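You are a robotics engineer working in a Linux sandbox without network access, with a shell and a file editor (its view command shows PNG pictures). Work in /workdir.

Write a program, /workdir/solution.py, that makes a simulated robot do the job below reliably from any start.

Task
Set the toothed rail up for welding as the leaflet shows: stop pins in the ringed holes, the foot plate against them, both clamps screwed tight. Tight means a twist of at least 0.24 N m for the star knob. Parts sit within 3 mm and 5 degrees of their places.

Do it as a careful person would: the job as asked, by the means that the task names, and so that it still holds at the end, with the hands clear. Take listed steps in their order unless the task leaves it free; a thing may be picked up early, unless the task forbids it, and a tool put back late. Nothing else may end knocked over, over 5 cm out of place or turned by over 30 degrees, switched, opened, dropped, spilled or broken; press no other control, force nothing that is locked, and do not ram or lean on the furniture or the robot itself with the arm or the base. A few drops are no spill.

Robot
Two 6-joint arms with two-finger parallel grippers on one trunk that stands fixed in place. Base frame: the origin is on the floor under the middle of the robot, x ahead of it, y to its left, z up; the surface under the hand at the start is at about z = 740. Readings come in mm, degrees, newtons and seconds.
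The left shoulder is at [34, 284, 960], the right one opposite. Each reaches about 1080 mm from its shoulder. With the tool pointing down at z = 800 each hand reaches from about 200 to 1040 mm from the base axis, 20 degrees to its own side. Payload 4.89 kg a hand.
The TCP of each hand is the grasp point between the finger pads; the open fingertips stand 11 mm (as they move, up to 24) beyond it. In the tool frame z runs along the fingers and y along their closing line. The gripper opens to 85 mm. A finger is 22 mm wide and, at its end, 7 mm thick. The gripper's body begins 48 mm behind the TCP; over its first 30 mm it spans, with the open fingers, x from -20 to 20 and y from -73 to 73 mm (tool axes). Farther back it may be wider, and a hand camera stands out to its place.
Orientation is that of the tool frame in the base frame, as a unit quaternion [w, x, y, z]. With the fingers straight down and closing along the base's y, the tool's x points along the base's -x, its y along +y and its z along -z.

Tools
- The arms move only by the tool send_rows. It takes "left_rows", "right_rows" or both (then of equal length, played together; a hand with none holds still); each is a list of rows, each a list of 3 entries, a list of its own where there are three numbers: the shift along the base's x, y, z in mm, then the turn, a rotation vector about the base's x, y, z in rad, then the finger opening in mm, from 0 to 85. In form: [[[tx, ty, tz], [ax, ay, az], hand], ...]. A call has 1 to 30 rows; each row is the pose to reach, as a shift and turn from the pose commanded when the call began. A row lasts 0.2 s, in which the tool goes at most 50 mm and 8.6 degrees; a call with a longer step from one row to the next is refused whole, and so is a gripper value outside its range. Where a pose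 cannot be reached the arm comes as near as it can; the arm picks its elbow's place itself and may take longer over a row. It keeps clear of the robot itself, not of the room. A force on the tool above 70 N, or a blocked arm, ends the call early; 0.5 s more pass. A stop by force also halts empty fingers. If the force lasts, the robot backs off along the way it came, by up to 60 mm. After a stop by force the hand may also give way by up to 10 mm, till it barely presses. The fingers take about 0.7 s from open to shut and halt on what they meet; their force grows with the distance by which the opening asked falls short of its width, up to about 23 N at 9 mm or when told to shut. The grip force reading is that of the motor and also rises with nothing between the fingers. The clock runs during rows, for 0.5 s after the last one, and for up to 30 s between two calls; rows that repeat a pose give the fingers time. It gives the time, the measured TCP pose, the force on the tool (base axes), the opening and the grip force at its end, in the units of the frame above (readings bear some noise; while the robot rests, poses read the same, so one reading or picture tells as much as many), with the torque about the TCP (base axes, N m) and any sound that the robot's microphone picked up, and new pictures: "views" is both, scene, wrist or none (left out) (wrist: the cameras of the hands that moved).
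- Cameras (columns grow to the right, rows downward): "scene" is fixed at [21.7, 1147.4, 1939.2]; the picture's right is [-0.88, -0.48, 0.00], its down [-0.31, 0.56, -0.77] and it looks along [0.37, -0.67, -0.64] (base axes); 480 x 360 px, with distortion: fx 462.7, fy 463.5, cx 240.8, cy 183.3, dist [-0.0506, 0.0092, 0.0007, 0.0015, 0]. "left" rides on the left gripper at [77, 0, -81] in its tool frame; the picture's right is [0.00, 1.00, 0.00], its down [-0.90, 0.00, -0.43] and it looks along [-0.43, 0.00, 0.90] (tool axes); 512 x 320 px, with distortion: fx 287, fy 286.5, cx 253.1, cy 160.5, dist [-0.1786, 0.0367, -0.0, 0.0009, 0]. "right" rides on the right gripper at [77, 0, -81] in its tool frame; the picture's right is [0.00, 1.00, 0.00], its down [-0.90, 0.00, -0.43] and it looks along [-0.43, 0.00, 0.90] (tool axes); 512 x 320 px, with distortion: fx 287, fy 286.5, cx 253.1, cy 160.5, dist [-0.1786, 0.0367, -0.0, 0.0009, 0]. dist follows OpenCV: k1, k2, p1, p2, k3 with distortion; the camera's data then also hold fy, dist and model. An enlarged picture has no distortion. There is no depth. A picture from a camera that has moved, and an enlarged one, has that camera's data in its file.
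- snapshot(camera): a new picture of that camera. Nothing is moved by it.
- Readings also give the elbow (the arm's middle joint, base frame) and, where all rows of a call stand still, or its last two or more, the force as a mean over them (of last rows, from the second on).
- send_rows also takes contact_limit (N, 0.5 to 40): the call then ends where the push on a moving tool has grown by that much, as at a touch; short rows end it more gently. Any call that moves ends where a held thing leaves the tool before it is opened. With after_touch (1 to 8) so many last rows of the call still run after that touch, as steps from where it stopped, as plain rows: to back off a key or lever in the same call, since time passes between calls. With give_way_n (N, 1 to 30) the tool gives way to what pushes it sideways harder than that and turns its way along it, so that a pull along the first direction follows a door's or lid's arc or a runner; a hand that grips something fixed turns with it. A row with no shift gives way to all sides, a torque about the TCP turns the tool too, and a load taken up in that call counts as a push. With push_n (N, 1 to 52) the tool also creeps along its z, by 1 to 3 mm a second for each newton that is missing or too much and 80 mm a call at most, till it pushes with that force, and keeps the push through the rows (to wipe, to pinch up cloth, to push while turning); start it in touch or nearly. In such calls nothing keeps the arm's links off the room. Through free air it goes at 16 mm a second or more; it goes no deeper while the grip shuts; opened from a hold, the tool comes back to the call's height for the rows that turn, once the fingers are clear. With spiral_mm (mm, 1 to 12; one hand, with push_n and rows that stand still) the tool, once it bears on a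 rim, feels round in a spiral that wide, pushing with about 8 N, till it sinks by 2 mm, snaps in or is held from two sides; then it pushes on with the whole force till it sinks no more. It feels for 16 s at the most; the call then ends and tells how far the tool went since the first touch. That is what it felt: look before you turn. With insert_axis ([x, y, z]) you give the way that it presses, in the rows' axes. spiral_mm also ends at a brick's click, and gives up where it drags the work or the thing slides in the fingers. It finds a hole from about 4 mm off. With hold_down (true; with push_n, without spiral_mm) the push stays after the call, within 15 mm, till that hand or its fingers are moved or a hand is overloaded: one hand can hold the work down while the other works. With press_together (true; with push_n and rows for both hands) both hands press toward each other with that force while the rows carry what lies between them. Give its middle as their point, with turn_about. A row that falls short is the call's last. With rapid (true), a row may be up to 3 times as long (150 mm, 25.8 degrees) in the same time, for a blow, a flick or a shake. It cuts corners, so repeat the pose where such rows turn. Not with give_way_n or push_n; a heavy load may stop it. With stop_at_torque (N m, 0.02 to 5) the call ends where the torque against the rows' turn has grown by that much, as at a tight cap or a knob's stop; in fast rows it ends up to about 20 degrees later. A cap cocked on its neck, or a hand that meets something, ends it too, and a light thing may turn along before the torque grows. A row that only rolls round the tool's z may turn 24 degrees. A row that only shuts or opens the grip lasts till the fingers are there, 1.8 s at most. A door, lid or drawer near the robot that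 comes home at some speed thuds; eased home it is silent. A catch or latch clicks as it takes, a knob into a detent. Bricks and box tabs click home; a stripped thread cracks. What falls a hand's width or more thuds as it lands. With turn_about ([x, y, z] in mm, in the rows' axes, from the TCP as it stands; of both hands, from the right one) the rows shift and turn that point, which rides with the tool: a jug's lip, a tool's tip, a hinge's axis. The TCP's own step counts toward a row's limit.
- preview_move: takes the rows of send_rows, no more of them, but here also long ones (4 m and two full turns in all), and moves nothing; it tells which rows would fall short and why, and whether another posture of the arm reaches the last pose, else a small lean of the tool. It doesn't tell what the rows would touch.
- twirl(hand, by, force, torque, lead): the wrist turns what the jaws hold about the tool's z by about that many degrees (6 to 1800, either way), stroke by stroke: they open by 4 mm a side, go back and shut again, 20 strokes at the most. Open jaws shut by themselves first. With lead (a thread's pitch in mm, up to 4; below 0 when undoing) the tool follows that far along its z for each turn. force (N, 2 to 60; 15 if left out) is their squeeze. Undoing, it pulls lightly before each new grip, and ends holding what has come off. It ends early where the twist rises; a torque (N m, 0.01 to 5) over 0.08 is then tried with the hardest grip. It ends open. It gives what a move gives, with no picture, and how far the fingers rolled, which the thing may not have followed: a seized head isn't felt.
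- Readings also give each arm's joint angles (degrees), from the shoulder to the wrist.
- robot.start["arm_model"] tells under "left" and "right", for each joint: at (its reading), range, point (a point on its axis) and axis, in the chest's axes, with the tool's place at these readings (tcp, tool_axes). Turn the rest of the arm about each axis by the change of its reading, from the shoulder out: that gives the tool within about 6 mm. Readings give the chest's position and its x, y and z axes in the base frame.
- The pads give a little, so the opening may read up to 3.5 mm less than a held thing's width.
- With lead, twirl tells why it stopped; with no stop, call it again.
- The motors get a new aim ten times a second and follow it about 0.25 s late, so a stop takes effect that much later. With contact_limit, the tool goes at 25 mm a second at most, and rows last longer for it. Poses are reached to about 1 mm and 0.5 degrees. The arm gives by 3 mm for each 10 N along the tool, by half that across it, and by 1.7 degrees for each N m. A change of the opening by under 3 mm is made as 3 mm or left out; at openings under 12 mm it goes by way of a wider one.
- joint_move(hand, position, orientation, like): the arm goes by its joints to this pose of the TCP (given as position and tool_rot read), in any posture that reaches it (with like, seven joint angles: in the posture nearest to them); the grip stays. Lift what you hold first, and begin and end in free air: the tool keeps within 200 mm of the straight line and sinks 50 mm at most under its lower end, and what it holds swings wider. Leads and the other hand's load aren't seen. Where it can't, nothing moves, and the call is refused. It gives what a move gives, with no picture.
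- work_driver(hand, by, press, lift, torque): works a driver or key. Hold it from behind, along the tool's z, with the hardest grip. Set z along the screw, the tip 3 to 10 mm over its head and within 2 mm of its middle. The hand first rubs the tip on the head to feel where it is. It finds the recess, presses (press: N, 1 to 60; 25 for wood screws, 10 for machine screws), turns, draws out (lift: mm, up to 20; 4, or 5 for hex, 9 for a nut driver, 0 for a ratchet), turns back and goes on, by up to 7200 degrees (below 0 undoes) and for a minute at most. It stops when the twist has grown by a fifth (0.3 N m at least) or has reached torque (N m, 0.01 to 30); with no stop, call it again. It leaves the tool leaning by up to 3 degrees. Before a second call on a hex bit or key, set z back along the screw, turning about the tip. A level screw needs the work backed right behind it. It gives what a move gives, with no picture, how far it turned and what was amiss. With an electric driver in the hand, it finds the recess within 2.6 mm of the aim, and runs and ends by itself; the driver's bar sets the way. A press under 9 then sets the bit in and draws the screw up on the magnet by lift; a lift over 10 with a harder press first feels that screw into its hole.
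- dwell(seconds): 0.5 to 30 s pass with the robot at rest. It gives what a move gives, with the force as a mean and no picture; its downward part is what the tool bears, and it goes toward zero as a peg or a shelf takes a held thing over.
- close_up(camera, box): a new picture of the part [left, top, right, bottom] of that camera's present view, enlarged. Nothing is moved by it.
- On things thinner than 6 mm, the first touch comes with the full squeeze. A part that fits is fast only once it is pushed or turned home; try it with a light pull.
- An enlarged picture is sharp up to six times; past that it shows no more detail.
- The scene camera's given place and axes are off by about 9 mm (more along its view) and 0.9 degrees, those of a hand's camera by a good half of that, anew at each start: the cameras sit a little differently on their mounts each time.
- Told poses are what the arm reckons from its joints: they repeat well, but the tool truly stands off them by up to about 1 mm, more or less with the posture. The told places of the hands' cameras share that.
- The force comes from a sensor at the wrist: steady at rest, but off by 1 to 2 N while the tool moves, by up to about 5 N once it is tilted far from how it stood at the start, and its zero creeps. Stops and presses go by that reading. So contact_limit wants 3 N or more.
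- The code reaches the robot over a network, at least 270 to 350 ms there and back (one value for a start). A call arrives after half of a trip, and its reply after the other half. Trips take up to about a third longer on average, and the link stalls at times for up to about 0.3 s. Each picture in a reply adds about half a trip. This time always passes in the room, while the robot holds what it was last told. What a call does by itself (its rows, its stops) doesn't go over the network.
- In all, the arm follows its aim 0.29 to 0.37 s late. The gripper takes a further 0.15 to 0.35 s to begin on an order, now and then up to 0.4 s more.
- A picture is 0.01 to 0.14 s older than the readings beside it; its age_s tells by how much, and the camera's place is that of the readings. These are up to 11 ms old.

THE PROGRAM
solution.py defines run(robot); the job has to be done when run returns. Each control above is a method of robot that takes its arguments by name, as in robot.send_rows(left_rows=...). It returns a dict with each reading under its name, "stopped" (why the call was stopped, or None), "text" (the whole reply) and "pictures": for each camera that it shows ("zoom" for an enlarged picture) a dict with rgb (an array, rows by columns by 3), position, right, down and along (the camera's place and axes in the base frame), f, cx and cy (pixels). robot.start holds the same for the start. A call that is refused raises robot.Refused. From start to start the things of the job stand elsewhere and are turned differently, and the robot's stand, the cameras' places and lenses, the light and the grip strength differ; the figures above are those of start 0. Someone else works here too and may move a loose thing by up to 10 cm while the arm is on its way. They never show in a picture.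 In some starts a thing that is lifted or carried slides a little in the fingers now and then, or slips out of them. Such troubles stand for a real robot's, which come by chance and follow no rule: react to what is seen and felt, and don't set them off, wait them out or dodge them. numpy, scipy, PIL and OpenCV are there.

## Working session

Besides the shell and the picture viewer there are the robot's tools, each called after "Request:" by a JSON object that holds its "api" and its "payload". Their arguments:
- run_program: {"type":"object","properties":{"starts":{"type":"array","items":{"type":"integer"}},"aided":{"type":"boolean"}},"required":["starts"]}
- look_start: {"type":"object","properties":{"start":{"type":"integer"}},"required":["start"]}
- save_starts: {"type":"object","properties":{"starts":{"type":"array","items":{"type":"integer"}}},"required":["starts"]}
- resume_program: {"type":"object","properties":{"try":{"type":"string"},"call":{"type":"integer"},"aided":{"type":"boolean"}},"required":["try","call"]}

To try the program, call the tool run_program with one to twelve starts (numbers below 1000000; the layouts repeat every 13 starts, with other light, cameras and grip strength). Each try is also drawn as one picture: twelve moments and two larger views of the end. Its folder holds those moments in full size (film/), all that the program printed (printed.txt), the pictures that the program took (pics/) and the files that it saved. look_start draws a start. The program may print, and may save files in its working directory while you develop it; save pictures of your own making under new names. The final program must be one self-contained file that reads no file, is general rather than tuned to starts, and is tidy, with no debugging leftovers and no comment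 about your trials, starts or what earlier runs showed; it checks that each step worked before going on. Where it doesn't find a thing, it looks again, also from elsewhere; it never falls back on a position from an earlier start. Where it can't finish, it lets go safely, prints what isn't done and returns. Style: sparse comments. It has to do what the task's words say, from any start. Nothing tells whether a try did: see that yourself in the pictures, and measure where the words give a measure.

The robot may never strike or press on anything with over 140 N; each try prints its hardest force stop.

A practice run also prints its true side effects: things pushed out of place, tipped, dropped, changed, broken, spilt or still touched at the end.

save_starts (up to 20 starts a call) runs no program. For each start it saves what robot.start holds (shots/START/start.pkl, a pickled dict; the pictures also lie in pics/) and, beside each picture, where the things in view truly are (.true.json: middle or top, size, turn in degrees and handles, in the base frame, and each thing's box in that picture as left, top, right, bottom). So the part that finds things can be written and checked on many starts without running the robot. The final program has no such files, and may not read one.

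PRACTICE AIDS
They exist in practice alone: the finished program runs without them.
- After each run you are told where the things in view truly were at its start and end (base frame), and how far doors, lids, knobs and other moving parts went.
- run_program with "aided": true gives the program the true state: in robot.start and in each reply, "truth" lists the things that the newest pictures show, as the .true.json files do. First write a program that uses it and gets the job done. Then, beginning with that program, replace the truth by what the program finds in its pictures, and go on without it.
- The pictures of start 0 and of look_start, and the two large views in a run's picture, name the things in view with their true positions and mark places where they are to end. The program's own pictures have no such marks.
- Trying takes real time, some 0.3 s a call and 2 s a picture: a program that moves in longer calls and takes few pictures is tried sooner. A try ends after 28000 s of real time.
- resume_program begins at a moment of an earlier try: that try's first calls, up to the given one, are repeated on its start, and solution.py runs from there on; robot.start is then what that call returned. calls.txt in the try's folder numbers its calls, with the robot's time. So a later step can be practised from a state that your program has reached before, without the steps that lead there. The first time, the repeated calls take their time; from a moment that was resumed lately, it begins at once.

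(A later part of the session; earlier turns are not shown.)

```bash
cd /workdir/dev; cat plan.py
```

```text
from loose import *  # dev


class Relief:
    """The heights of everything on the table, widened by three margins."""
    CORNER, SHAPE = np.array([150, -850]), (1250, 1700)

    def __init__(self, things, table):
        heights = np.full(self.SHAPE, table, np.float32)
        for part, T in things:
            P = put(T, part.skin)
            np.maximum.at(heights, self.cells(P), P[:, 2].astype(np.float32))
        self.table = table
        self.maps = [cv2.dilate(heights, cv2.getStructuringElement(cv2.MORPH_ELLIPSE, (2 * r + 1,) * 2)) for r in (2, 5, 10)]

    def cells(self, P):
        return tuple(np.clip(np.round(P[:, :2] - self.CORNER).astype(int), 0, np.array(self.SHAPE) - 1).T)

    def gaps(self, P):
        """How far points stand clear of it all, for each margin."""
        cells = self.cells(P)
        return np.array([(P[:, 2] - heights[cells]).min() for heights in self.maps])

    def distances(self, height):
        """How far each cell is from anything higher than that."""
        return cv2.distanceTransform((self.maps[0] < height).astype(np.uint8), cv2.DIST_L2, 3)

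    def free_spot(self, side, radius, farthest=500):
        """A bare piece of table where the arm of that side works easily."""
        spots = np.array([[x, y * side, self.table] for x in range(580, 800, 15) for y in range(100, farthest, 15)])
        merit = np.minimum(self.distances(self.table + 1)[self.cells(spots)], radius + 110)
        return spots[np.argmax(merit - 0.05 * norm(spots[:, :2] - (660, 280 * side), axis=1))]


Grip = collections.namedtuple('Grip', 'G width cost')
Way = collections.namedtuple('Way', 'cost grip T opening')
Plan = collections.namedtuple('Plan', 'cost arm grip goal open_to_take open_to_leave')


def grips(across, width, holds, leans=(0,), down=-Z):
    """Tool poses in a part's frame. A hold is (point, how far the fingertips pass it, cost)."""
    found = []
    for (point, depth, cost), lean, side in itertools.product(holds, leans, (1, -1)):
        z, y = turn(across, lean) @ down, side * across
        found.append(Grip(pose(point + z * (depth - tip(width)), np.stack([np.cross(y, z), y, z], 1)), width, cost))
    return found


def both_ways(*angles):
    return sorted({sign * a for a in angles for sign in (1, -1)})


def edge_grips(across, width, places):
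    """Grips on two edges of a plate that has fallen over. A place is (x, z, cost)."""
    holds = [((x, 0, z), depth, 2 + cost + (8 - depth) / 8) for x, z, cost in places for depth in (8, 4, 1.7)]
    return grips(across, width, holds, both_ways(0, 25, 45, 135, 155) + [180], Y)


ALL_ROUND = both_ways(0, 10, 20, 32, 45, 58, 70, 80, 90, 105, 120, 135, 150, 165) + [180]
GRIPS = {
    PIN: [g for a in range(0, 180, 15) for g in grips(
        turn(Z, a) @ Y, 24, [((0, 0, 13), 9, 0), ((0, 0, 16), 6.5, 0.3), ((0, 0, 13), 5, 0.5), ((0, 0, 8), 6, 0.6),
                             ((0, 0, 12), 2.5, 4)], ALL_ROUND)] +
         grips(Z, 38, [((0, 0, 5), 7, 2)], ALL_ROUND, X),
    FOOT: grips(Y, 50, [((x - 1, 0, 4), 2.5, abs(x) / 10) for x in (0, -12, 12, -25, 25)]),
    TOOTHED: grips(Y, 5, [((x, 0, 30), 13, abs(x + 5) / 10) for x in (-5, -15, 5, -25, -35)]) +
             grips(Y, 5, [((x, 0, 30), 10, 1 + abs(x + 5) / 10) for x in (-5, 5, -15, -25)], both_ways(20, 40)) +
             grips(Y, 5, [((-5, 0, 12), 13, 2)], (180,)) +
             edge_grips(Z, 54, [(5.3, 27, 0), (-29.3, 27, 1)]),
    END: grips(X, 48, [((0, 0, 35), depth, (15 - depth) / 10) for depth in (15, 9, 5)]) +
         grips(X, 48, [((0, 0, 28), 8, 2)], both_ways(25, 155) + [180]) +
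         grips(Y, 5, [((x, 0, 44), 12, 3) for x in (-17, 0, 17)], both_ways(0, 30, 60, 90)) +
         grips(Y, 5, [((0, 0, 16), 3, 4)], both_ways(60, 90, 120, 150) + [180]) +
         edge_grips(X, 48, [(0, 28, 0), (0, 14, 1)]) + edge_grips(Z, 71, [(0, 28.5, 0)]),
    RIB: grips(X, 48, [((0, 0, 28), 8, 0), ((0, 0, 28), 3, 1)]) +
         grips(X, 48, [((0, 0, 18), 8, 2)], both_ways(25, 155) + [180]) +
         grips(Y, 5, [((x, 0, 36), 9, 3) for x in (-17, 0, 17)], both_ways(0, 30, 60, 90)) +
         grips(Y, 5, [((x, 0, 10), 4, 4) for x in (-13, 13)], both_ways(90, 120, 150) + [180]) +
         edge_grips(X, 48, [(0, 21, 0), (0, 11, 1)]) + edge_grips(Z, 42, [(0, 21, 0), (-10, 21, 1), (10, 21, 1)]),
    CLAMP: grips(Y, 22, [((x, 0, 14), depth, abs(x + 3) / 10 + (7 - depth) / 5) for x in (-3, -10, -17, 4, 14)
                         for depth in (7, 4.5, 3)], both_ways(0, 9.5, 20, 30)) +
           grips(Y, 22, [((x, 0, 14), depth, 4 - depth / 4) for x in (-3, -14, 10) for depth in (4.5, -4)],
                 both_ways(45, 70, 90, 110, 135, 160) + [180]) +
           grips(X, 58, [((1, 0, 14), depth, 4 - depth / 4) for depth in (4.5, -0.5, -4)], ALL_ROUND) +
           grips(Z, 12, [((x, 0, 14), 7, 3) for x in (0, 15)], ALL_ROUND, Y),
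    KNOB: [g for a in (0, 60, 120) for g in grips(
        turn(Z, a) @ Y, 35, [((0, 0, 17), depth, cost) for depth, cost in ((7, 0), (3, 1), (-1, 3))], ALL_ROUND)],
}


class Planner:
    """Chooses grips for one arm among the things of one relief. Grips that have failed cost more."""

    def __init__(self, arm, part, relief, failed=()):
        self.arm, self.part, self.relief, self.judged = arm, part, relief, {}
        self.options = GRIPS[part]
        self.G = np.array([g.G for g in self.options])
        self.costs = np.array([g.cost + 1.5 * sum(g is f for f in failed) for g in self.options])

    def room(self, P, width):
        """The cost of the hand's standing at P, and how wide it may open there."""
        key = (P.round(2) + 0.0).tobytes(), width
        if key not in self.judged:
            def cost(opening):
                tight = self.relief.gaps(put(P, hand_points(opening))) < 0.7
                return np.inf if tight[0] else tight @ np.array([0, 1.0, 0.4])

            free = cost(width) < np.inf and all(self.arm.joints(pose(h * Z) @ P) is not None for h in (0, 50))
            self.judged[key] = min((cost(width + play) + extra, width + play)
                                   for play, extra in ((12, 0), (8, 0.5), (5, 1.5))) if free else (np.inf, 0)
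        return self.judged[key]

    def postures(self, poses, facing=None):
        """The tool's pose for each pose of the part and each grip, and what that posture costs."""
        P = np.reshape(poses, (-1, 1, 4, 4)) @ self.G
        tilt = angle(P[..., :3, 2], -Z)
        costs = np.where(tilt < 66, (tilt / 30) ** 2, np.inf) + 0.15 * (1 - P[..., 1, 1])
        if facing is not None:
            costs[(P[..., :3, :3] * facing).sum((-1, -2)) < 2.99] = np.inf
        return P, costs

    def direct(self, T, goals, facing=None):
        """The best way to take the part from T to one of the goals, with the tool facing as asked there; or None."""
        (takes, at_first), (leaves, at_last) = self.postures(T), self.postures(goals, facing)
        costs, best, least = at_first + at_last + self.costs, None, np.inf
        for i, k in zip(*np.unravel_index(np.argsort(costs, axis=None), costs.shape)):
            if costs[i, k] >= least - 0.05:
                break
            grip = self.options[k]
            first, take = self.room(takes[0, k], grip.width)
            if costs[i, k] + first < least:
                second, leave = self.room(leaves[i, k], grip.width)
                if costs[i, k] + first + second < least:
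                    least = costs[i, k] + first + second
                    best = Plan(least, self.arm, grip, goals[i], take, leave)
        return best

    def stages(self):
        """The poses in which the part can be left on a bare piece of table."""
        spot = self.relief.free_spot(self.arm.side, self.part.radius)
        return [resting(self.part, rest, yaw, spot) for rest in [*self.part.rests, *self.part.tipped] if rest.stable
                for yaw in np.arange(0, rest.period, 30)]

    def by_stages(self, T, goals, facing):
        """A first step where no one grip serves: the part is laid on the table so that a later one does."""
        stages = self.stages()
        for _ in range(2):
            onward = [(plan.cost, S) for S in stages for plan in [self.direct(S, goals, facing)] if plan]
            plans = [(cost + plan.cost, plan) for cost, S in onward for plan in [self.direct(T, [S])] if plan]
            if plans or not onward:
                break
            goals, facing = [S for _, S in onward], None
        return min(plans, key=lambda p: p[0])[1] if plans else None

    def ways(self, poses, facing=None):
        """Every grip that suits the part in one of these poses."""
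        P, costs = self.postures(poses, facing)
        found = [Way(costs[i, k] + self.costs[k] + extra, self.options[k], poses[i], opening)
                 for i, k in np.argwhere(costs < np.inf) for extra, opening in [self.room(P[i, k], self.options[k].width)]]
        return sorted((way for way in found if way.cost < np.inf), key=lambda way: way.cost)

    def hand_over(self, taker, T, goals, facing):
        """Two plans: this arm holds the part out over the table, and the other takes it from there to a goal."""
        pairs = [(a.cost + b.cost + (spread / 100) ** 2, a, b) for a, b in
                 itertools.product(self.ways([T])[:400], taker.ways(goals[:6], facing)[:60])
                 for spread in [angle(a.grip.G[:3, 2], b.grip.G[:3, 2])] if 60 < spread < 140]
        for cost, a, b in sorted(pairs, key=lambda p: p[0])[:1500]:
            giving = cKDTree(put(a.grip.G, hand_points(a.grip.width + 8)))
            if any(giving.query(put(b.grip.G @ pose(-back * Z), hand_points(b.grip.width + 12)), distance_upper_bound=4)[0].min() < 4
                   for back in (0, 12, 24, 40)):
                continue
            for H in self.meetings(a.grip.G, b.grip.G):
                if max(self.room(H @ a.grip.G, a.grip.width)[0], taker.room(H @ b.grip.G, b.grip.width)[0]) == 0:
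                    return [Plan(cost, self.arm, a.grip, H, a.opening, a.grip.width + 8),
                            Plan(cost, taker.arm, b.grip, b.T, b.grip.width + 12, b.opening)]
        return None

    def meetings(self, A, B):
        """Poses of the part, low over the table, in which two hands with these grips slant toward each other."""
        down, over, toward = unit(A[:3, 2] + B[:3, 2]), unit(A[:3, 2] - B[:3, 2]), -self.arm.side * Y
        level = np.stack([-Z, toward, np.cross(-Z, toward)], 1) @ np.stack([down, over, np.cross(down, over)])
        P = np.vstack([self.part.skin[::5], put(A, hand_points(60)), put(B, hand_points(60))]) - self.part.middle
        spots = [self.relief.free_spot(side * self.arm.side, self.part.radius, far) for far in (400, 260) for side in (1, -1)]
        for spot, yaw in itertools.product(spots, (0, 25, -25, 50, -50)):
            R = turn(Z, yaw) @ level
            yield pose(spot + (45 - self.relief.gaps(spot + P @ R.T)[2]) * Z - R @ self.part.middle, R)

    def drag(self, T):
        """Where the shut fingertips can press on the part, and a shift that draws it into the open; or None."""
        relief, own = self.relief, Relief([(self.part, T)], self.relief.table)
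        skin, middle = put(T, self.part.skin), put(T, self.part.middle)
        distances, shifts = relief.distances(skin[:, 2].min() + 3), []

        def buried(by):
            return np.sum(relief.maps[0][relief.cells(skin + by)] > skin[:, 2] + 3)

        for a in range(0, 360, 15):
            for by in np.arange(10, 160, 10)[:, None] * turn(Z, a)[:, 0]:
                x, y, _ = middle + by
                if buried(by) > buried(0) or x < min(middle[0], 580) or abs(y) > max(abs(middle[1]), 450):
                    break
                room = np.minimum(distances[relief.cells(skin + by)], 45)
                shifts.append((0.12 * norm(by) - room.min() - room.mean(), by))
        spots = [middle + share * self.part.radius * turn(Z, a)[:, 0] for share, a in
                 [(0, 0), *itertools.product((0.2, 0.45), range(0, 360, 45))]]
        touches = [pose(-own.gaps(put(P, hand_points(0)))[0] * Z) @ P for at in spots if own.gaps(at[None])[0] < at[2] - own.table
                   for yaw in (0, 30, -30, 60, -60, 90) for P in [pose(at, turn(Z, yaw) @ DOWN)]]
        touches = [P for P in touches if self.room(P, 0)[0] < np.inf][:12]
        for (_, by), P in itertools.product(sorted(shifts, key=lambda s: s[0])[:60], touches):
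            if all(self.room(pose(share * by) @ P, 0)[0] < np.inf for share in np.linspace(1, 0, int(norm(by) / 8) + 2)):
                return P, by
        return None
```

```bash
cd /workdir/dev; cat job.py
```

```text
from plan import *  # dev


class Thing:
    """A part at pose T. While it is held, G is the tool's pose in its frame; once placed, it has a goal."""

    def __init__(self, part, T, measured):
        self.part, self.T, self.measured = part, T, measured
        self.G = self.width = self.goal = None
        self.in_holder = False

    @property
    def centre(self):
        return put(self.T, self.part.middle)


class Bench:
    """What is known of the table, and how to move over it and look at it."""
    CALIBRATION_VIEWS = ((0, 22, 270), (-60, -10, 230), (-120, -8, 270), (0, -12, 210), (120, -8, 240), (60, 0, 280))
    SURVEY_VIEWS = ((190, 150, 5), (130, 330, 0), (-50, 330, -12))

    def __init__(self, robot):
        self.left, self.right = Arm(robot, 'left'), Arm(robot, 'right')
        self.F, self.things, self.active, self.lost, self.failed = None, [], None, {}, []
        _J.append(self)  # dev

    @property
    def table(self):
        return self.F[2, 3] - FIXTURE_HEIGHT

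    def other(self, arm):
        return self.left if arm is self.right else self.right

    def add(self, part, T, measured=True):
        self.things.append(Thing(part, T, measured))
        return self.things[-1]

    def lose(self, thing):
        self.things.remove(thing)
        self.lost[thing.part] = thing

    def loose(self, part):
        return [t for t in self.things if t.part is part and t.goal is None]

    def missing(self, part):
        return COUNTS[part] - sum(t.part is part for t in self.things)

    def items(self, *but):
        return [(t.part, t.T) for t in self.things if t not in but]

    def neighbours(self, thing):
        return [(t.part, t.T) for t in self.things if t is not thing and norm(t.centre - thing.centre) < 150 + t.part.radius]

    def relief(self, *but):
        return Relief(self.items(*but), self.table)

    def floor(self, at):
        on_fixture = np.all(np.abs(put(inv(self.F), at)[:2]) < (150, 100))
        return np.r_[at[:2], self.F[2, 3] if on_fixture else self.table]

    def park(self, arm):
        self.travel(arm, pose([480, 450 * arm.side, 1060], DOWN))

    def use(self, arm):
        if self.active is not arm:
            self.park(self.other(arm))
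        self.active = arm
        return arm

    def travel(self, arm, T, opening=None, held=None, relief=None):
        """Goes to a pose over everything in the way; False if it didn't get there."""
        if not self.things:
            return arm.move(T, opening)
        relief = relief or self.relief(held)
        hand = np.vstack([hand_points(round(w))[::3] for w in {arm.width, opening or arm.width}])
        bodies = [(hand, 20)] + ([(put(inv(held.G), held.part.skin[::5]), max(20, 0.4 * held.part.radius))] if held else [])
        way, degrees = arm.path(arm.T, T)
        length = norm(T[:3, 3] - arm.T[:3, 3]) + 3 * degrees
        shares = np.linspace(0, 1, int(length / 12) + 2)
        need = np.array([max(max(0, gap - relief.gaps(P)[2], self.table + 42 - P[:, 2].min())
                             for points, gap in bodies for P in [put(way(s), points)]) for s in shares])
        lift = (need - 0.6 * length * np.abs(shares[:, None] - shares)).max(1)
        start = arm.T
        poses = [pose(np.interp(s, shares, lift) * Z) @ way(s) for s in arm.shares(start, T, 32)]
        return ((lift[0] < 2 or arm.move(pose(lift[0] * Z) @ start)) and arm.play(poses, opening)
                and (lift[-1] < 0.1 or arm.move(T, pace=5, contact_limit=8)))

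    def view(self, at, radius, slant=0.0, azimuths=(0,), distance=None):
        """A picture of a point, looking about `slant` degrees from the vertical toward one of the azimuths."""
        arm, relief, distance = self.active, self.relief(), distance or 190 + 0.6 * radius
        wanted = np.array([turn(Z, a) @ turn(Y, -slant) @ -Z for a in azimuths])
        options = []
        for yaw, pitch, above, more in itertools.product(range(-150, 151, 30), range(-12, 40, 6), (12, 0), (0, 50)):
            T = arm.aim(at, distance + more, yaw, pitch, above)
            sight = unit(at - put(T, MOUNT[:3, 3]))
            hidden = relief.gaps(at - np.arange(30, 120, 3)[:, None] * sight)[0] < 5
            options.append((angle(wanted, sight).min() + abs(yaw) / 30 + abs(pitch) / 10 + more / 8 + 15 * hidden, T))
        usable = (T for _, T in sorted(options, key=lambda o: o[0])
                  if relief.gaps(put(T, hand_points(85)))[2] > 25 and arm.joints(T) is not None and arm.reaches([T]))
        for T in itertools.islice(usable, 3):
            if self.travel(arm, T, 85, relief=relief):
                return arm.look(at, radius)
        raise Miss('there is no place to look from')

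    def views(self, at, radius, distance=None):
        """Pictures of a point from above and from three sides."""
        return [self.view(at, radius, slant, [azimuth], distance) for slant, azimuth in ((40, 75), (0, 0), (40, 0), (40, -75))]

    def calibrate(self, arm):
        """Finds the camera's mounting error and ties the arm's frame to the fixture."""
        self.use(arm)
        F = self.F
        for x, y in ((690, 0), (600, 0), (780, 0), (690, 150), (690, -150)):
            if F is None:
                arm.move(arm.aim(np.array([x, y, TABLE_Z + FIXTURE_HEIGHT]), 400, 0, -10))
                F = fixture_from_rings(ring_centres(arm.look(), TABLE_Z + FIXTURE_HEIGHT))
        if F is None:
            raise GiveUp('the fixture with its three ringed holes was not found')
        for aside in (0, 20, -20):
            shots = []
            for yaw, pitch, distance in self.CALIBRATION_VIEWS:
                arm.move(arm.aim(put(F, [-45, 0, 0]), distance, yaw + aside, pitch))
                shots.append(arm.look())
            found = calibrate(shots, F)
            if found:
                break
        else:
            raise GiveUp(f'the {arm.name} camera could not be calibrated on the fixture')
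        F = found[1]
        arm.move(pose(put(F, [0, -50, tip(12) + 8]), DOWN), 12)
        if not arm.shift(-16 * Z, pace=2, contact_limit=4):
            F[2, 3] = arm.look(free=False).tool[2, 3] - tip(arm.width)
            found = calibrate(shots, F, True) or found
        arm.shift(100 * Z, opening=85)
        arm.fix, F = found
        if self.F is None:
            self.F = pose(F[:3, 3], turn(Z, heading(F[:, 0])))
        arm.base = self.F @ inv(F)
        arm.T = arm.base @ arm.T
        for shot in shots:
            shot.correct(arm.fix, arm.base)
        arm.table = table_colour(shots, self.F)

    def survey(self, arm):
        """Wide pictures of one side of the table."""
        self.use(arm)
        shots = []
        for x, y, pitch in self.SURVEY_VIEWS:
            self.travel(arm, arm.aim(np.array([self.F[0, 3] + x, self.F[1, 3] + y * arm.side, self.table]), 400, 0, pitch), 85)
            shots.append(arm.look())
        return shots


class Finder(Bench):
    """Finds the parts and measures how they lie."""

    def lookalikes(self, part, *but):
        """The known things whose colour could be taken for this part's."""
        return [(p, T) for p, T in self.items(*but) if p is LEAFLET or p.family == part.family]

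    def note(self, part, shots):
        """Adds the missing parts of a kind where wide pictures seem to show them."""
        known = self.lookalikes(part)
        found = [f for shot in shots for f in spot(part, shot, known, self.F)]
        return [self.add(part, T, False) for T in distinct(part, found, 0.3 if part is BATTEN else 0.52)[:self.missing(part)]]

    def set_up(self):
        self.calibrate(self.left)
        shots = self.survey(self.left)
        self.calibrate(self.right)
        shots += self.survey(self.right)
        self.add(FIXTURE, self.F)
        for stud in STUDS:
            self.add(STUD, self.F @ pose(stud))
        leaflet = find_leaflet(shots, self.F)
        if leaflet is not None:
            self.add(LEAFLET, leaflet)
        for part in (HOLDER, BLOCK, BATTEN, PIN, CLAMP, FOOT, KNOB):
            self.note(part, shots)
        for foot in self.loose(FOOT):
            self.add(STAND, pose([*foot.centre[:2], self.table + 12], foot.T[:3, :3]))
        for t in self.things[3:]: log('seen', t.part.name, t.centre, level=2)  # dev
        return True

    def arm_for(self, part, at):
        across = at[1] - np.clip(self.F[1, 3], -40, 40)
        return self.left if across > (-150 if part.colour == 'steel' else 150) else self.right

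    def examine(self, thing):
        """Measures a thing that rests on the table from two sides; False if it isn't where it was thought to be."""
        part, radius = thing.part, thing.part.radius + 40
        masks = self.lookalikes(part, thing, *[t for t in self.things if t.part is part and not t.measured])
        first = self.view(thing.centre, radius)
        found = guesses(part, first, colour_map(first, part.colour, masks), self.floor(thing.centre), 6)
        if found[0][0] < 0.45:
            log('EXAMINE nothing', part.name, thing.centre, '%.2f' % found[0][0], first.id)  # dev
            return False
        thing.T = found[0][1]
        lengthwise = heading(thing.T[:, 2 if part is PIN else 0])
        round_thing = part is KNOB or part is PIN and abs(thing.T[2, 2]) > 0.7
        shots = [first, self.view(thing.centre, radius, 42, (0, 60, -60) if round_thing else (lengthwise + 90, lengthwise - 90))]
        images = [colour_map(s, part.colour, masks) for s in shots]
        fits = []
        for _, T in found:
            T, quality = fit(part, T, shots, [2.5, 2.5, 0.5, 0.5, 0.5, 5], self.neighbours(thing))
            fits.append((quality + np.mean([overlap(part, T, s, im)[0] for s, im in zip(shots, images)]), quality, T))
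        score, quality, thing.T = max(fits, key=lambda f: f[0])
        log('examined', part.name, untwist(thing.T), np.array([f[:2] for f in fits]).ravel(), [s.id for s in shots], level=2)  # dev
        thing.measured = quality > 0.38 and score > 1.0
        if not thing.measured: log('EXAMINE poor', part.name, thing.centre, '%.2f %.2f' % (score, quality), first.id)  # dev
        return thing.measured

    def read_holder(self):
        """Finds the holder and the plates that stand in its grooves."""
        self.use(self.left)
        for _ in range(2):
            for holder in self.loose(HOLDER) or self.note(HOLDER, self.survey(self.left)):
                across = heading(holder.T[:, 1])
                shots = [self.view(holder.centre, 130, slant, (across, across + 180), 300) for slant in (0, 42)]
                holder.T, quality = fit(HOLDER, holder.T, shots, [5, 5, 0.5, 0.3, 0.3, 3])
                log('holder', untwist(holder.T), 'q %.2f' % quality, [s.id for s in shots], level=2)  # dev
                if quality > 0.35:
                    return self.read_grooves(holder, shots)
                self.things.remove(holder)

    def read_grooves(self, holder, shots):
        self.things = [t for t in self.things if not t.in_holder]
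        image = colour_map(shots[1], 'steel', [(FIXTURE, self.F)])
        for part in PLATES:
            count = self.missing(part)
            found, span = [], 115 - part.hull[:, 0].max()
            plates = [t for t in self.things if t.in_holder]
            for x, y, yaw in itertools.product(np.arange(-span, span + 1, 16), (-32, 32), (0, 180)[:1 + (part is TOOTHED)]):
                T = holder.T @ pose((x, y, 6 - part.hull[:, 2].min()), turn(Z, yaw))
                if count and overlap(part, T, shots[1], image)[0] > 0.05:
                    T, quality = fit(part, T, shots, [5, 0.5, 0.7, 1, 0.5, 0.4], [(t.part, t.T) for t in [holder, *plates]], T)
                    if all(np.any(np.abs(put(inv(t.T), T[:3, 3])[:2]) > (t.part.hull[:, 0].max() + 10, 20)) for t in plates):
                        found.append((quality, T))
            log('holder', part.name, np.sort([f[0] for f in found])[::-1][:8], level=2)  # dev
            for T in distinct(part, found, 0.4)[:count]:
                self.add(part, T).in_holder = True
                log('  ', untwist(inv(holder.T) @ T), level=2)  # dev

    def weigh(self, part, shots, centre, seeds):
        """How sure it is that a part not yet known lies near a point, and its pose."""
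        seeds = [T for T in seeds if norm(put(T, part.middle) - centre) < 30]
        if part is KNOB:
            seeds += [resting(part, rest, yaw, self.floor(centre)) for rest in part.rests + part.tipped
                      for yaw in np.arange(0, rest.period, 30)]
        score, T = settle(part, shots, self.items(), self.F, centre, seeds)
        taken = any(norm(t.centre - put(T, part.middle)) < 13 for t in self.things if t.part is part)
        return 0 if taken else score, grounded(part, T, self.floor(put(T, part.middle))[2])

    def candidates(self, part, at, seeds):
        """What looks like a part round a place, first seen in wide pictures and then from near by."""
        self.use(self.arm_for(part, at))
        shots = self.views(self.floor(at) + 10 * Z, 150, 280)
        centres = [put(T, part.middle) for T in seeds[:1] if norm(put(T, part.middle)[:2] - at[:2]) < 40]
        centres += Cloud(part, shots, self.items(), self.F, at, 220, 4).lumps()[:3]
        if part is KNOB and norm((at - self.F[:3, 3])[:2]) < 250:
            centres += stars(shots, self.items(), self.F)
        log('  search', part.name, at.round(), [s.id for s in shots], np.round(centres).tolist())  # dev
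        for centre in centres:
            score, T = self.weigh(part, shots, centre, seeds)
            if score > 0.4:
                centre = put(T, part.middle)
                with contextlib.suppress(Miss):
                    self.use(self.arm_for(part, centre))
                    yield self.weigh(part, self.views(centre, part.radius + 25), centre, [T, *seeds])

    def search(self, part, near, seeds):
        """Looks for a part that may lie anyhow, first about a point and then all over the table."""
        places = [self.F[:3, 3] + (x, y, 0) for x in (-100, 120) for y in (-380, -130, 130, 380)]
        best = 0.45, None
        for at in [near, *sorted(places, key=lambda p: norm(p - near))]:
            with contextlib.suppress(Miss):
                for found in self.candidates(part, at, seeds):
                    log('  found', '%.2f' % found[0], put(found[1], part.middle).round(1), 'tilt %.0f' % angle(found[1][:3, 2], Z))  # dev
                    if found[0] > (0.55 if part is KNOB else 0.65):
                        return self.add(part, found[1])
                    best = max(best, found, key=lambda f: f[0])
        if best[1] is None:
            raise GiveUp(f'no loose {part.name} was found')
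        return self.add(part, best[1])

    def find(self, part, goal):
        """A loose part of this kind with its pose measured; one that was lost comes first."""
        lost, seeds = self.lost.pop(part, None), [goal]
        if part is RIB:
            seeds += [t.T @ pose((x, 0, 20.5), turn(Z, 90)) for t in self.things if t.part is TOOTHED for x in range(-96, 86, 4)]
        if part in PLATES and (lost.in_holder if lost else not self.loose(part)):
            self.read_holder()
        if lost and self.missing(part):
            return self.search(part, lost.centre, [*seeds, lost.T])
        if not self.loose(part):
            holders = self.loose(HOLDER) if part in PLATES else []
            return self.search(part, holders[0].centre if holders else goal[:3, 3], seeds)
        thing = min(self.loose(part), key=lambda t: norm(t.centre - goal[:3, 3]))
        self.use(self.arm_for(part, thing.centre))
        with contextlib.suppress(Miss):
            if thing.measured or self.examine(thing):
                return thing
        self.things.remove(thing)
        return self.search(part, thing.centre, seeds)
```

```bash
cd /workdir/dev; cat work.py; cat devhead.py build.py
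```

```text
from job import *  # dev


def sits(part, T, goal):
    """Whether a pose is the goal, near enough. A knob may be screwed down from there."""
    off = inv(goal) @ T
    return (norm(off[:2, 3]) < 4 and -(10 if part is KNOB else 2.8) < off[2, 3] < 2.8 and angle(off[:3, 2], Z) < 5
            and (part in (PIN, KNOB) or abs(heading(off[:, 0])) < 4))


def levelled(T, height):
    return pose([*T[:2, 3], height], turn(Z, heading(T[:, 0])))


class Handler(Finder):
    """Picks things up and sets them down with the arm in use."""
    SLIDES = (([0.6, 0.4, 0.05, 0.2, 0.4, 0.3], 0), ([0.3, 0.4, 3, 0.2, 4, 0.3], 0.08), ([5, 0.4, 6, 0.2, 9, 0.3], 0.16))

    def take(self, thing, plan, giver=None):
        """Takes a thing from above, or along the fingers out of the other hand."""
        arm, part, grip = self.active, thing.part, plan.grip
        P, others = thing.T @ grip.G, self.neighbours(thing)
        back, sigma = Z, [1, 1, 0.1, 0.1, 0.1, 1]
        if giver:
            back, sigma, others = -P[:3, 2], [1, 1, 1, 0.3, 0.3, 0.3], [(fingers(round(giver.width)), giver.T)]
            there = self.travel(arm, pose(120 * back) @ P, plan.open_to_take) and arm.move(pose(45 * back) @ P, pace=15)
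        else:
            there = self.travel(arm, pose(35 * back) @ P, plan.open_to_take)
        if not there:
            raise Miss('the way to it was blocked')
        shot = arm.look(thing.centre, part.radius + 12)
        T, quality = fit(part, thing.T, [shot], sigma, others)
        log('take', part.name, 'off', untwist(T @ inv(thing.T) @ pose(thing.centre)) - np.r_[thing.centre, 0, 0, 0], 'q %.2f' % quality, shot.id, level=1 if giver else 2)  # dev
        if quality >= (0.2 if part is KNOB else 0.3):
            thing.T, P = T, T @ grip.G
        elif not giver:
            raise Miss('it has been moved')
        arm.move(pose(20 * back) @ P, pace=5, contact_limit=5)
        arm.move(P, pace=4, contact_limit=5)
        if back @ (arm.T - P)[:3, 3] < 2.5:
            arm.grip(0)
        if not max(grip.width - 4, 2.5) < arm.width < grip.width + 2:
            self.failed.append(grip)
            raise Miss('the fingers did not get hold of it')
        slide = untwist(inv(P) @ arm.look(thing.centre, part.radius + 8, free=False).tool)
        thing.G, thing.width, thing.in_holder = grip.G @ twist(slide * (1, 0, 1, 0, 1, 0)), grip.width, False

    def holds(self, thing):
        return thing.G is not None and self.active.width > max(thing.width - 4, 2.5)

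    def in_hand(self, thing, free=True):
        """Measures how a thing sits in the fingers."""
        arm, part = self.active, thing.part
        thing.T = arm.T @ inv(thing.G)
        if not self.holds(thing):
            raise Miss('it slipped out of the fingers')
        shot = arm.look(thing.centre, min(part.radius + 8, 60), free)
        pads, before = shot.tool @ pose((tip(thing.width) - 8) * Z), shot.tool @ inv(thing.G)

        def fitted(T, sigma, crosswise=False):
            return fit(part, T, [shot], sigma, self.neighbours(thing), pads, crosswise)

        fits = [(T, quality - doubt) for sigma, doubt in self.SLIDES for T, quality in [fitted(before, sigma)]]
        T = max(fits, key=lambda f: f[1])[0]
        sure = fitted(T, [0.6, 0, 0.4, 0, 0.5, 0], True)[1] if part in PLATES else 1
        if sure < 0.4:
            far, quality = max((fitted(pads @ pose(out * Z, turn(Y, pitch)) @ inv(pads) @ before, [1.5, 0, 3, 0, 4, 0], True)
                                for out in (11, 22) for pitch in (-12, 0, 12)), key=lambda f: f[1])
            log('unsure', part.name, '%.2f %.2f' % (sure, quality), untwist(inv(pads) @ far @ inv(before) @ pads), shot.id, level=2)  # dev
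            if quality > max(sure + 0.2, 0.45):
                T = far
        change = untwist(inv(pads) @ T @ inv(before) @ pads)  # dev
        log('in hand', part.name, change, np.array([f[1] for f in fits] + [sure]), arm.width, shot.id, level=1 if np.abs(change).max() > 5 or fits[0][1] < 0.25 and part is not KNOB else 2)  # dev
        thing.T, thing.G = T, inv(T) @ shot.tool

    def carry(self, thing, T):
        """Brings a held thing to a pose in free air, making up for slides; False if it doesn't get there."""
        for _ in range(4):
            self.travel(self.active, T @ thing.G, held=thing)
            self.in_hand(thing)
            if np.abs(untwist(inv(T) @ thing.T)).max() < 3:
                return True
        return False

    def feel_stud(self, knob, goal):
        """Touches the stud's end with the rim of a held knob's hub; gives the goal at the height that was felt."""
        arm = self.active
        beside = pose(5 * arm.T[:3, 1]) @ goal @ knob.G
        arm.move(pose(9 * Z) @ beside, pace=5, contact_limit=8)
        if arm.move(pose(-6 * Z) @ beside, pace=2, contact_limit=4):
            raise Miss('the stud was not felt')
        end = (arm.look(knob.centre, 30, False).tool @ inv(knob.G))[2, 3] - self.F[2, 3]
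        log('stud felt at %.2f' % end, level=2)  # dev
        arm.shift(3 * Z)
        return pose((end - STUD_TOP) * Z) @ goal

    def seat(self, thing, goal, depth, tries):
        """Lowers a held thing to a goal, the last `depth` mm by feel; False if it stays above it."""
        arm = self.active
        if not self.carry(thing, pose((depth + 8) * Z) @ goal):
            return False
        if thing.part is KNOB and tries > 1:
            goal = self.feel_stud(thing, goal)
        spots = np.random.default_rng(0).normal(0, (0.8, 0.8, 0), (400, 3))
        odds, aim, height = np.ones(len(spots)), np.zeros(3), depth + 1
        for attempt in range(tries):
            arm.move(pose(aim + (height + 2) * Z) @ goal @ thing.G, pace=5, contact_limit=8)
            bottom = pose(aim - 2 * Z) @ goal @ thing.G
            arm.move(bottom, pace=2, contact_limit=4)
            if tries > 1 and thing.part is not KNOB and arm.T[2, 3] > bottom[2, 3] + 4.5:
                arm.move(bottom, pace=1.5, contact_limit=9)
            self.in_hand(thing, False)
            if thing.part is PIN and tries > 1 and thing.T[2, 3] > goal[2, 3] + 2:
                log('spiral from', untwist(inv(goal) @ thing.T), level=2)  # dev
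                arm.send([arm.T] * 3, 0, push_n=8, spiral_mm=3, insert_axis=[0, 0, -1])
                self.in_hand(thing, False)
            miss = thing.T[:3, 3] - goal[:3, 3]
            log('seat', thing.part.name, attempt, untwist(inv(goal) @ thing.T), level=2 if attempt < 3 else 1)  # dev
            if miss[2] < (1.5 if thing.part is KNOB else 2.2):
                return True
            # The opening is less likely to lie where the thing has just been stopped; the next aim is the likeliest spot.
            for tried in (aim, miss):
                odds *= 1 - 0.55 * np.exp(-norm((spots - tried)[:, :2], axis=1) ** 2 / 0.5)
            aim = spots[np.argmax(np.exp(-norm(spots[:, None] - spots, axis=2) ** 2 / 0.5) @ odds)]
            height = miss[2]
            if attempt + 1 < tries:
                arm.shift(2 * Z)
        return False

    def let_go(self, thing, opening):
        self.active.grip(opening)
        thing.G = None
        self.active.shift(40 * Z, pace=12)

    def hand_over(self, thing, first, second):
        def withdraw(arm, opening):
            arm.grip(opening)
            arm.move(arm.T @ pose(-100 * Z), pace=15)
            self.park(arm)
            self.active = self.other(arm)

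        if not self.carry(thing, first.goal):
            raise Miss('it could not be held out to the other hand')
        self.active = second.arm
        try:
            self.take(thing, second, first.arm)
        except Miss:
            withdraw(second.arm, second.open_to_take)
            raise
        withdraw(first.arm, first.open_to_leave)
        self.in_hand(thing)

    def put_back(self, thing, place, opening):
        """After a miss: sets the thing down if it is still held, and takes the hand away."""
        with contextlib.suppress(Miss):
            if self.holds(thing) and not self.seat(thing, place, 18, 6 if thing.part in PLATES else 1):
                self.active.shift(-100 * Z, pace=4, contact_limit=4)
        self.let_go(thing, max(opening, self.active.width))
        self.lose(thing)

    def drag(self, arm, thing, touch, by):
        """Presses the shut fingertips on a thing, draws it along, and looks where its neighbours are then."""
        log('DRAG', thing.part.name, touch[:3, 3], by)  # dev
        if self.travel(arm, pose(25 * Z) @ touch, 0):
            arm.move(pose(-8 * Z) @ touch, pace=2, contact_limit=4)
            arm.play([pose(share * by) @ arm.T for share in arm.shares(arm.T, pose(by) @ arm.T, 6)], push_n=7)
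            thing.T = pose(by) @ thing.T
        arm.shift(60 * Z, pace=12)
        for near in [t for t in self.things if norm(t.centre - thing.centre) < t.part.radius + thing.part.radius + norm(by)]:
            if near.part is HOLDER:
                self.read_holder()
            elif near.part in (BLOCK, BATTEN):
                self.examine(near)

    def choose(self, thing, goals, facing):
        """A plan for each hand that is to hold the thing on its way to a goal, or to a better place to take it from."""
        relief, arm = self.relief(thing), self.arm_for(thing.part, thing.centre)
        planners = [Planner(a, thing.part, relief, self.failed) for a in (arm, self.other(arm))]
        for planner in planners:
            plan = planner.direct(thing.T, goals, facing) or planner.by_stages(thing.T, goals, facing)
            if plan:
                return [plan]
        for giver, taker in (planners, planners[::-1]):
            plans = giver.hand_over(taker, thing.T, goals, facing)
            if plans:
                return plans
        for planner in planners:
            plan = planner.direct(thing.T, planner.stages())
            if plan:
                return [plan]
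        self.lose(thing)
        for planner in planners:
            way = planner.drag(thing.T)
            if way:
                self.drag(self.use(planner.arm), thing, *way)
                raise Miss('it had to be drawn into the open first')
        raise Miss('there is no way to take it as it lies')

    def bring(self, part, goals, depth, then=None, facing=None):
        """One try at bringing a loose part to one of the goals. Gives the thing if it got there."""
        thing = self.find(part, goals[0])
        thing.goal = next((goal for goal in goals if sits(part, thing.T, goal)), None)
        if thing.goal is not None:
            log('ALREADY there', part.name)  # dev
            return thing
        plans, origin = self.choose(thing, goals, facing), thing.T
        plan, final = plans[0], any(plans[-1].goal is goal for goal in goals)
        for p in plans: log('plan', part.name, final, p.arm.name, '%.1f' % p.cost, untwist(p.grip.G), p.grip.width, p[4:], level=2 if p.cost < 2 and final else 1)  # dev
        self.use(plan.arm)
        try:
            self.take(thing, plan)
            plan.arm.shift(30 * Z, pace=10)
            self.in_hand(thing)
            if plans[1:]:
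                self.hand_over(thing, *plans)
                plan = plans[1]
                origin = resting(part, rest(), heading(plan.goal[:, 0]), self.floor(thing.centre))
            if not final:
                self.seat(thing, plan.goal, 3, 1)
            elif not self.seat(thing, plan.goal, depth, 12):
                raise Miss('it does not go in')
            elif then:
                then(thing)
        except Miss as e:  # dev
            log('  LOST', e, thing.centre.round(), 'from', put(origin, part.middle).round(), self.active.look().id)  # dev
            self.put_back(thing, origin, plan.open_to_take)  # dev
            raise  # dev
        except Exception:
            self.put_back(thing, origin, plan.open_to_take)
            raise
        self.let_go(thing, plan.open_to_leave)
        if not final:
            thing.T, thing.measured = plan.goal, False
            return None
        thing.T = thing.goal = plan.goal
        if part is not KNOB:
            self.confirm(thing)
        return thing

    def measure(self, thing):
        """Measures a thing that has been placed; False if it isn't seen there."""
        part, others = thing.part, self.neighbours(thing)
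        for azimuths, spread in (((45, -45), 1), ((100, -100), 3)):
            shots = [self.view(thing.centre, part.radius + 10, slant, [a]) for slant, a in zip((0, 30, 30), (0, *azimuths))]
            T, quality = fit(part, thing.T, shots, spread * np.array([2, 2, 1, 1, 1, 1.5]), others, thing.T)
            log('checked', part.name, untwist(inv(thing.goal) @ T), 'q %.2f' % quality, [s.id for s in shots], level=2 if quality > 0.5 else 1)  # dev
            if quality > 0.35:
                level = levelled(T, thing.goal[2, 3])
                thing.T = fit(part, level, shots[:1], [1, 1, 0, 0, 0, 1], others)[0] if sits(part, T, level) else T
                log('  level', untwist(inv(thing.goal) @ thing.T), level=2)  # dev
                return True
        return False

    def confirm(self, thing):
        """Makes sure that a placed thing sits at its goal; if not, it counts as lost and its step is done again."""
        if not (self.measure(thing) and sits(thing.part, thing.T, thing.goal)):
            self.lose(thing)
            raise Miss(f'the {thing.part.name} is not in its place')


class Job(Handler):
    """The leaflet's steps. Each makes one try; it gives the thing that it placed, or whether it worked."""
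    STROKE = 60

    def placed(self, part, near=None):
        found = [t for t in self.things if t.part is part and t.goal is not None]
        return min(found, key=lambda t: 0 if near is None else norm(t.centre - put(self.F, near)), default=None)

    def on_foot(self, thing):
        return levelled(thing.T, self.F[2, 3] + 8)

    def set_pin(self, ring):
        return self.bring(PIN, [self.F @ pose(ring, turn(Z, a)) for a in range(0, 360, 15)], 14)

    def set_foot(self):
        if self.missing(TOOTHED):
            self.read_holder()
        return self.bring(FOOT, [self.F @ pose(FOOT_PLACE + (1.2, -1.2, 0))], 25, self.push_home)

    def push_home(self, thing):
        """Slides the foot plate, held itself or by the toothed plate, against the pins."""
        arm, R = self.active, self.F[:3, :3]
        gap = R.T @ (put(self.F, FOOT_PLACE) - (arm.T @ inv(thing.G))[:3, 3])
        arm.shift(0.5 * Z)
        for axis, toward in ((0, -1), (1, 1)):
            arm.shift(R[:, axis] * (gap[axis] + 2.2 * toward), pace=1, contact_limit=12)
        log('pushed', gap, arm.force, level=2)  # dev

    def gap(self):
        """The widest gap between the foot plate and a pin."""
        foot = self.placed(FOOT)
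        if not self.measure(foot):
            self.lose(foot)
            raise Miss('the foot plate is not in its place')
        P = put(inv(self.on_foot(foot)), put(self.F, RINGS))
        log('gap', np.array([-P[0, 0] - 100, P[1, 1] - 25, P[2, 1] - 25]) - 12, untwist(inv(self.F) @ foot.T), level=2)  # dev
        return max(-P[0, 0] - 100, P[1, 1] - 25, P[2, 1] - 25) - 12

    def close_gap(self):
        """Makes sure that the foot plate touches all three pins."""
        arm, handle = self.use(self.left), self.placed(TOOTHED) or self.placed(FOOT)
        for allowed in (0.6, 0.9, 1.5):
            if self.gap() < allowed:
                return True
            log('GAP')  # dev
            self.measure(handle)
            plan = Planner(arm, handle.part, self.relief(handle)).direct(handle.T, [handle.T])
            if plan:
                try:
                    self.take(handle, plan)
                    self.push_home(handle)
                finally:
                    self.let_go(handle, plan.open_to_take)
        raise Miss('the foot plate stands off the pins')

    def set_toothed(self):
        self.close_gap()
        return self.bring(TOOTHED, [self.on_foot(self.placed(FOOT))], 7)

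    def set_end(self):
        self.close_gap()
        return self.bring(END, [self.on_foot(self.placed(FOOT)) @ pose((89.5, 0, 0), turn(Z, a)) for a in (90, -90)], 44)

    def set_rib(self, x):
        self.use(self.left)
        toothed = self.placed(TOOTHED)
        self.confirm(toothed)
        return self.bring(RIB, [self.on_foot(toothed) @ pose((x, 0, 0), turn(Z, a)) for a in (90, -90)], 54)

    def set_clamp(self, stud):
        return self.bring(CLAMP, [self.F @ pose(stud, turn(Z, 90))], 22)

    def check_rail(self):
        self.close_gap()
        for thing in [t for t in self.things if t.part in PLATES]:
            self.confirm(thing)
        return True

    def over_stud(self, stud, yaw):
        return pose(put(self.F, stud) + (33 + tip(35)) * Z, turn(Z, yaw) @ DOWN)

    def freest_stroke(self, stud):
        """The tool's yaw at which a stroke round a stud begins, so that the open fingers keep clearest of the work."""
        relief = self.relief(*[t for t in self.things if t.part in (KNOB, STUD)])
        yaws = np.arange(-120, 121, 5)
        crowded = [(relief.gaps(put(self.over_stud(stud, a), hand_points(44))) < 0.7) @ np.array([100, 3, 1]) for a in yaws]
        n = self.STROKE // 5
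        costs = np.convolve(crowded, np.ones(n + 1), 'valid') + np.abs(yaws[n:] - self.STROKE / 2) / 100
        log('stroke', yaws[n + np.argmin(costs)], costs.min(), level=2)  # dev
        return yaws[n + np.argmin(costs)]

    def roll(self, degrees, step, **options):
        """Turns the shut hand clockwise, as seen from above."""
        angles = np.linspace(0, degrees, int(np.ceil(degrees / step)) + 1)[1:]
        self.active.send([self.active.T @ pose(R=turn(Z, a)) for a in angles], 0, **options)

    def swept(self, yaw):
        return wrap(yaw - heading((self.active.T[:3, :3] @ DOWN)[:, 0]))

    def regrip(self, back):
        """Opens, turns back and takes the knob anew."""
        arm = self.active
        poses = [arm.T @ pose(R=turn(Z, a)) for a in np.linspace(0, -back, int(abs(back) / 21) + 2)]
        arm.send(poses + poses[-1:], [44] * len(poses) + [0])
        if not 31 < arm.width < 41:
            raise Miss('the knob came off its stud')

    def tighten(self, yaw, idle, torque, steps):
        """Turns on in small steps till the twist stays over `torque`."""
        twists = [0, 0]
        for _ in range(steps):
            if self.swept(yaw) > self.STROKE + 3:
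                self.regrip(self.STROKE)
            self.roll(2 if twists[-1] > torque - 0.06 else 4, 4)
            twists.append(self.active.torque[2] - idle)
            if np.median(twists[-3:]) > torque:
                log('twists', np.array(twists[2:]), self.active.width, level=2)  # dev
                return True
        log('NOT TIGHT', np.array(twists[2:]))  # dev
        return False

    def set_knob(self, stud):
        def start_thread(_):
            self.active.shift(-Z)
            self.roll(self.STROKE, 8)

        clamp = self.placed(CLAMP, stud)
        if KNOB not in self.lost or norm((self.lost[KNOB].centre - clamp.centre)[:2]) > 40:
            self.confirm(clamp)
        yaw = self.freest_stroke(stud)
        goals = [pose(put(self.F, stud) + 28.3 * Z, turn(Z, yaw + a)) for a in range(0, 360, 60)]
        return self.bring(KNOB, goals, 2, start_thread, turn(Z, yaw) @ DOWN)

    def turn_down(self, stud):
        """Screws a knob down stroke by stroke, and then tight; False if the twist never rises."""
        arm, yaw = self.active, self.freest_stroke(stud)
        if not (self.travel(arm, pose(30 * Z) @ self.over_stud(stud, yaw), 47)
                and arm.move(self.over_stud(stud, yaw), pace=4, contact_limit=6)):
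            raise Miss('the fingers did not get round the knob')
        idle = arm.torque[2]
        for strokes in range(60):
            self.regrip(self.swept(yaw))
            self.roll(self.STROKE, 12, stop_at_torque=0.1)
            log('stroke', strokes, self.swept(yaw), arm.torque[2] - idle, arm.force, arm.width, level=2)  # dev
            if (arm.stop or arm.torque[2] - idle > 0.16) and self.tighten(yaw, idle, 0.38, 20):
                self.regrip(8)
                if self.tighten(yaw, idle, 0.3, 8):
                    log('tight after', strokes, '%.2f' % (arm.torque[2] - idle))  # dev
                    return True
        return False

    def screw(self, stud):
        """Tightens a knob, and feels by its top that it has come down on the clamp."""
        if not SCREW: return True  # dev
        arm, knob = self.use(self.right), self.placed(KNOB, stud)
        try:
            try:
                if not self.turn_down(stud):
                    raise Miss('the thread does not take')
            finally:
                self.let_go(knob, 44)
            arm.grip(0)
            arm.move(pose(put(self.F, stud) + (40 + tip(0)) * Z, arm.T[:3, :3]), pace=3, contact_limit=4)
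            top = arm.T[2, 3] - tip(0) - self.F[2, 3]
            log('knob top', top)  # dev
            arm.shift(40 * Z, pace=12)
            if abs(top - KNOB_TOP) > 3.5:
                raise Miss('the knob does not bear on its clamp')
        except Miss:
            self.lose(knob)
            raise
        return True

    def last_look(self):
        for thing in [t for t in self.things if t.part in (FOOT, CLAMP)]:
            if not (self.measure(thing) and sits(thing.part, thing.T, thing.goal)):
                raise GiveUp(f'the {thing.part.name} is no longer seen in its place')
        return True

    def steps(self):
        steps = {'finding the fixture and the parts': (self.set_up,)}
        steps.update({f'stop pin {k + 1}': (self.set_pin, ring) for k, ring in enumerate(RINGS)})
        steps.update({'foot plate': (self.set_foot,), 'toothed plate': (self.set_toothed,), 'end plate': (self.set_end,),
                      'rib 1': (self.set_rib, -47), 'rib 2': (self.set_rib, 23), 'foot plate against the pins': (self.close_gap,)})
        steps.update({f'clamp {k + 1}': (self.set_clamp, stud) for k, stud in enumerate(STUDS)})
        steps['checking the rail'] = (self.check_rail,)
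        for k, stud in enumerate(STUDS):
            steps.update({f'star knob {k + 1}': (self.set_knob, stud), f'tightening knob {k + 1}': (self.screw, stud)})
        steps['a last look'] = (self.last_look,)
        return steps


def run(robot):
    job = Job(robot)
    steps, results, tries = job.steps(), {}, collections.Counter()

    def undone():
        return [name for name in steps if results.get(name) is not True and results.get(name) not in job.things]

    try:
        while undone():
            name = undone()[0]
            tries[name] += 1
            if tries[name] > 8:
                raise GiveUp(f'{name} went wrong again and again')
            try:
                results[name] = steps[name][0](*steps[name][1:])
            except GiveUp:
                raise
            except Exception as trouble:
                if not isinstance(trouble, Miss): import traceback; traceback.print_exc()  # dev
                print(f'{name}: {trouble}; trying again.')
    except GiveUp as trouble:
        print(f'Stopped: {trouble}. Not done: {", ".join(undone())}.')
    with contextlib.suppress(robot.Refused):
        job.park(job.active)
import pickle as _pk, numpy as _np, builtins as _b
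_np.set_printoptions(precision=2, suppress=True, linewidth=220)
_N, _J, _T = [0], [], [None]
def log(*a, level=1):
    if level == 1: print(*a)
    with open('trace.txt', 'a') as f: print(*a, file=f)
def record(arm, pic):
    _N[0] += 1
    _pk.dump(dict(pic=pic, fix=arm.fix, base=arm.base, width=arm.width, table=arm.table, things=[(t.part.name, t.T, t.G, t.goal is not None, t.measured) for t in _J[0].things] if _J else None, truth=_T[0]), open('s%03d.pkl' % _N[0], 'wb'))
    log('shot', _N[0], arm.name, level=2)
    return _N[0]
def extra(reply):
    _T[0] = reply.get('truth', _T[0])
    return {k: v for k, v in reply.items() if not k.startswith(('left', 'right', 'chest', 'clock')) and k not in ('stopped', 'text', 'pictures', 'truth')}
_b.log, _b.record, _b.extra = log, record, extra
SCREW = True
import sys,re
final='--final' in sys.argv
mods=[a for a in sys.argv[1:] if not a.startswith('--')]
out=[] if final else [open('/workdir/dev/devhead.py').read()]
for m in mods:
    L=open(f'/workdir/dev/{m}.py').read().split('\n')
    L=[l for l in L if not re.match(r'from \w+ import \*',l)]
    if final: L=[l for l in L if not l.endswith('# dev')]
    out.append('\n'.join(L).strip('\n')+'\n')
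open('/workdir/solution.py','w').write('\n\n'.join(out))
```

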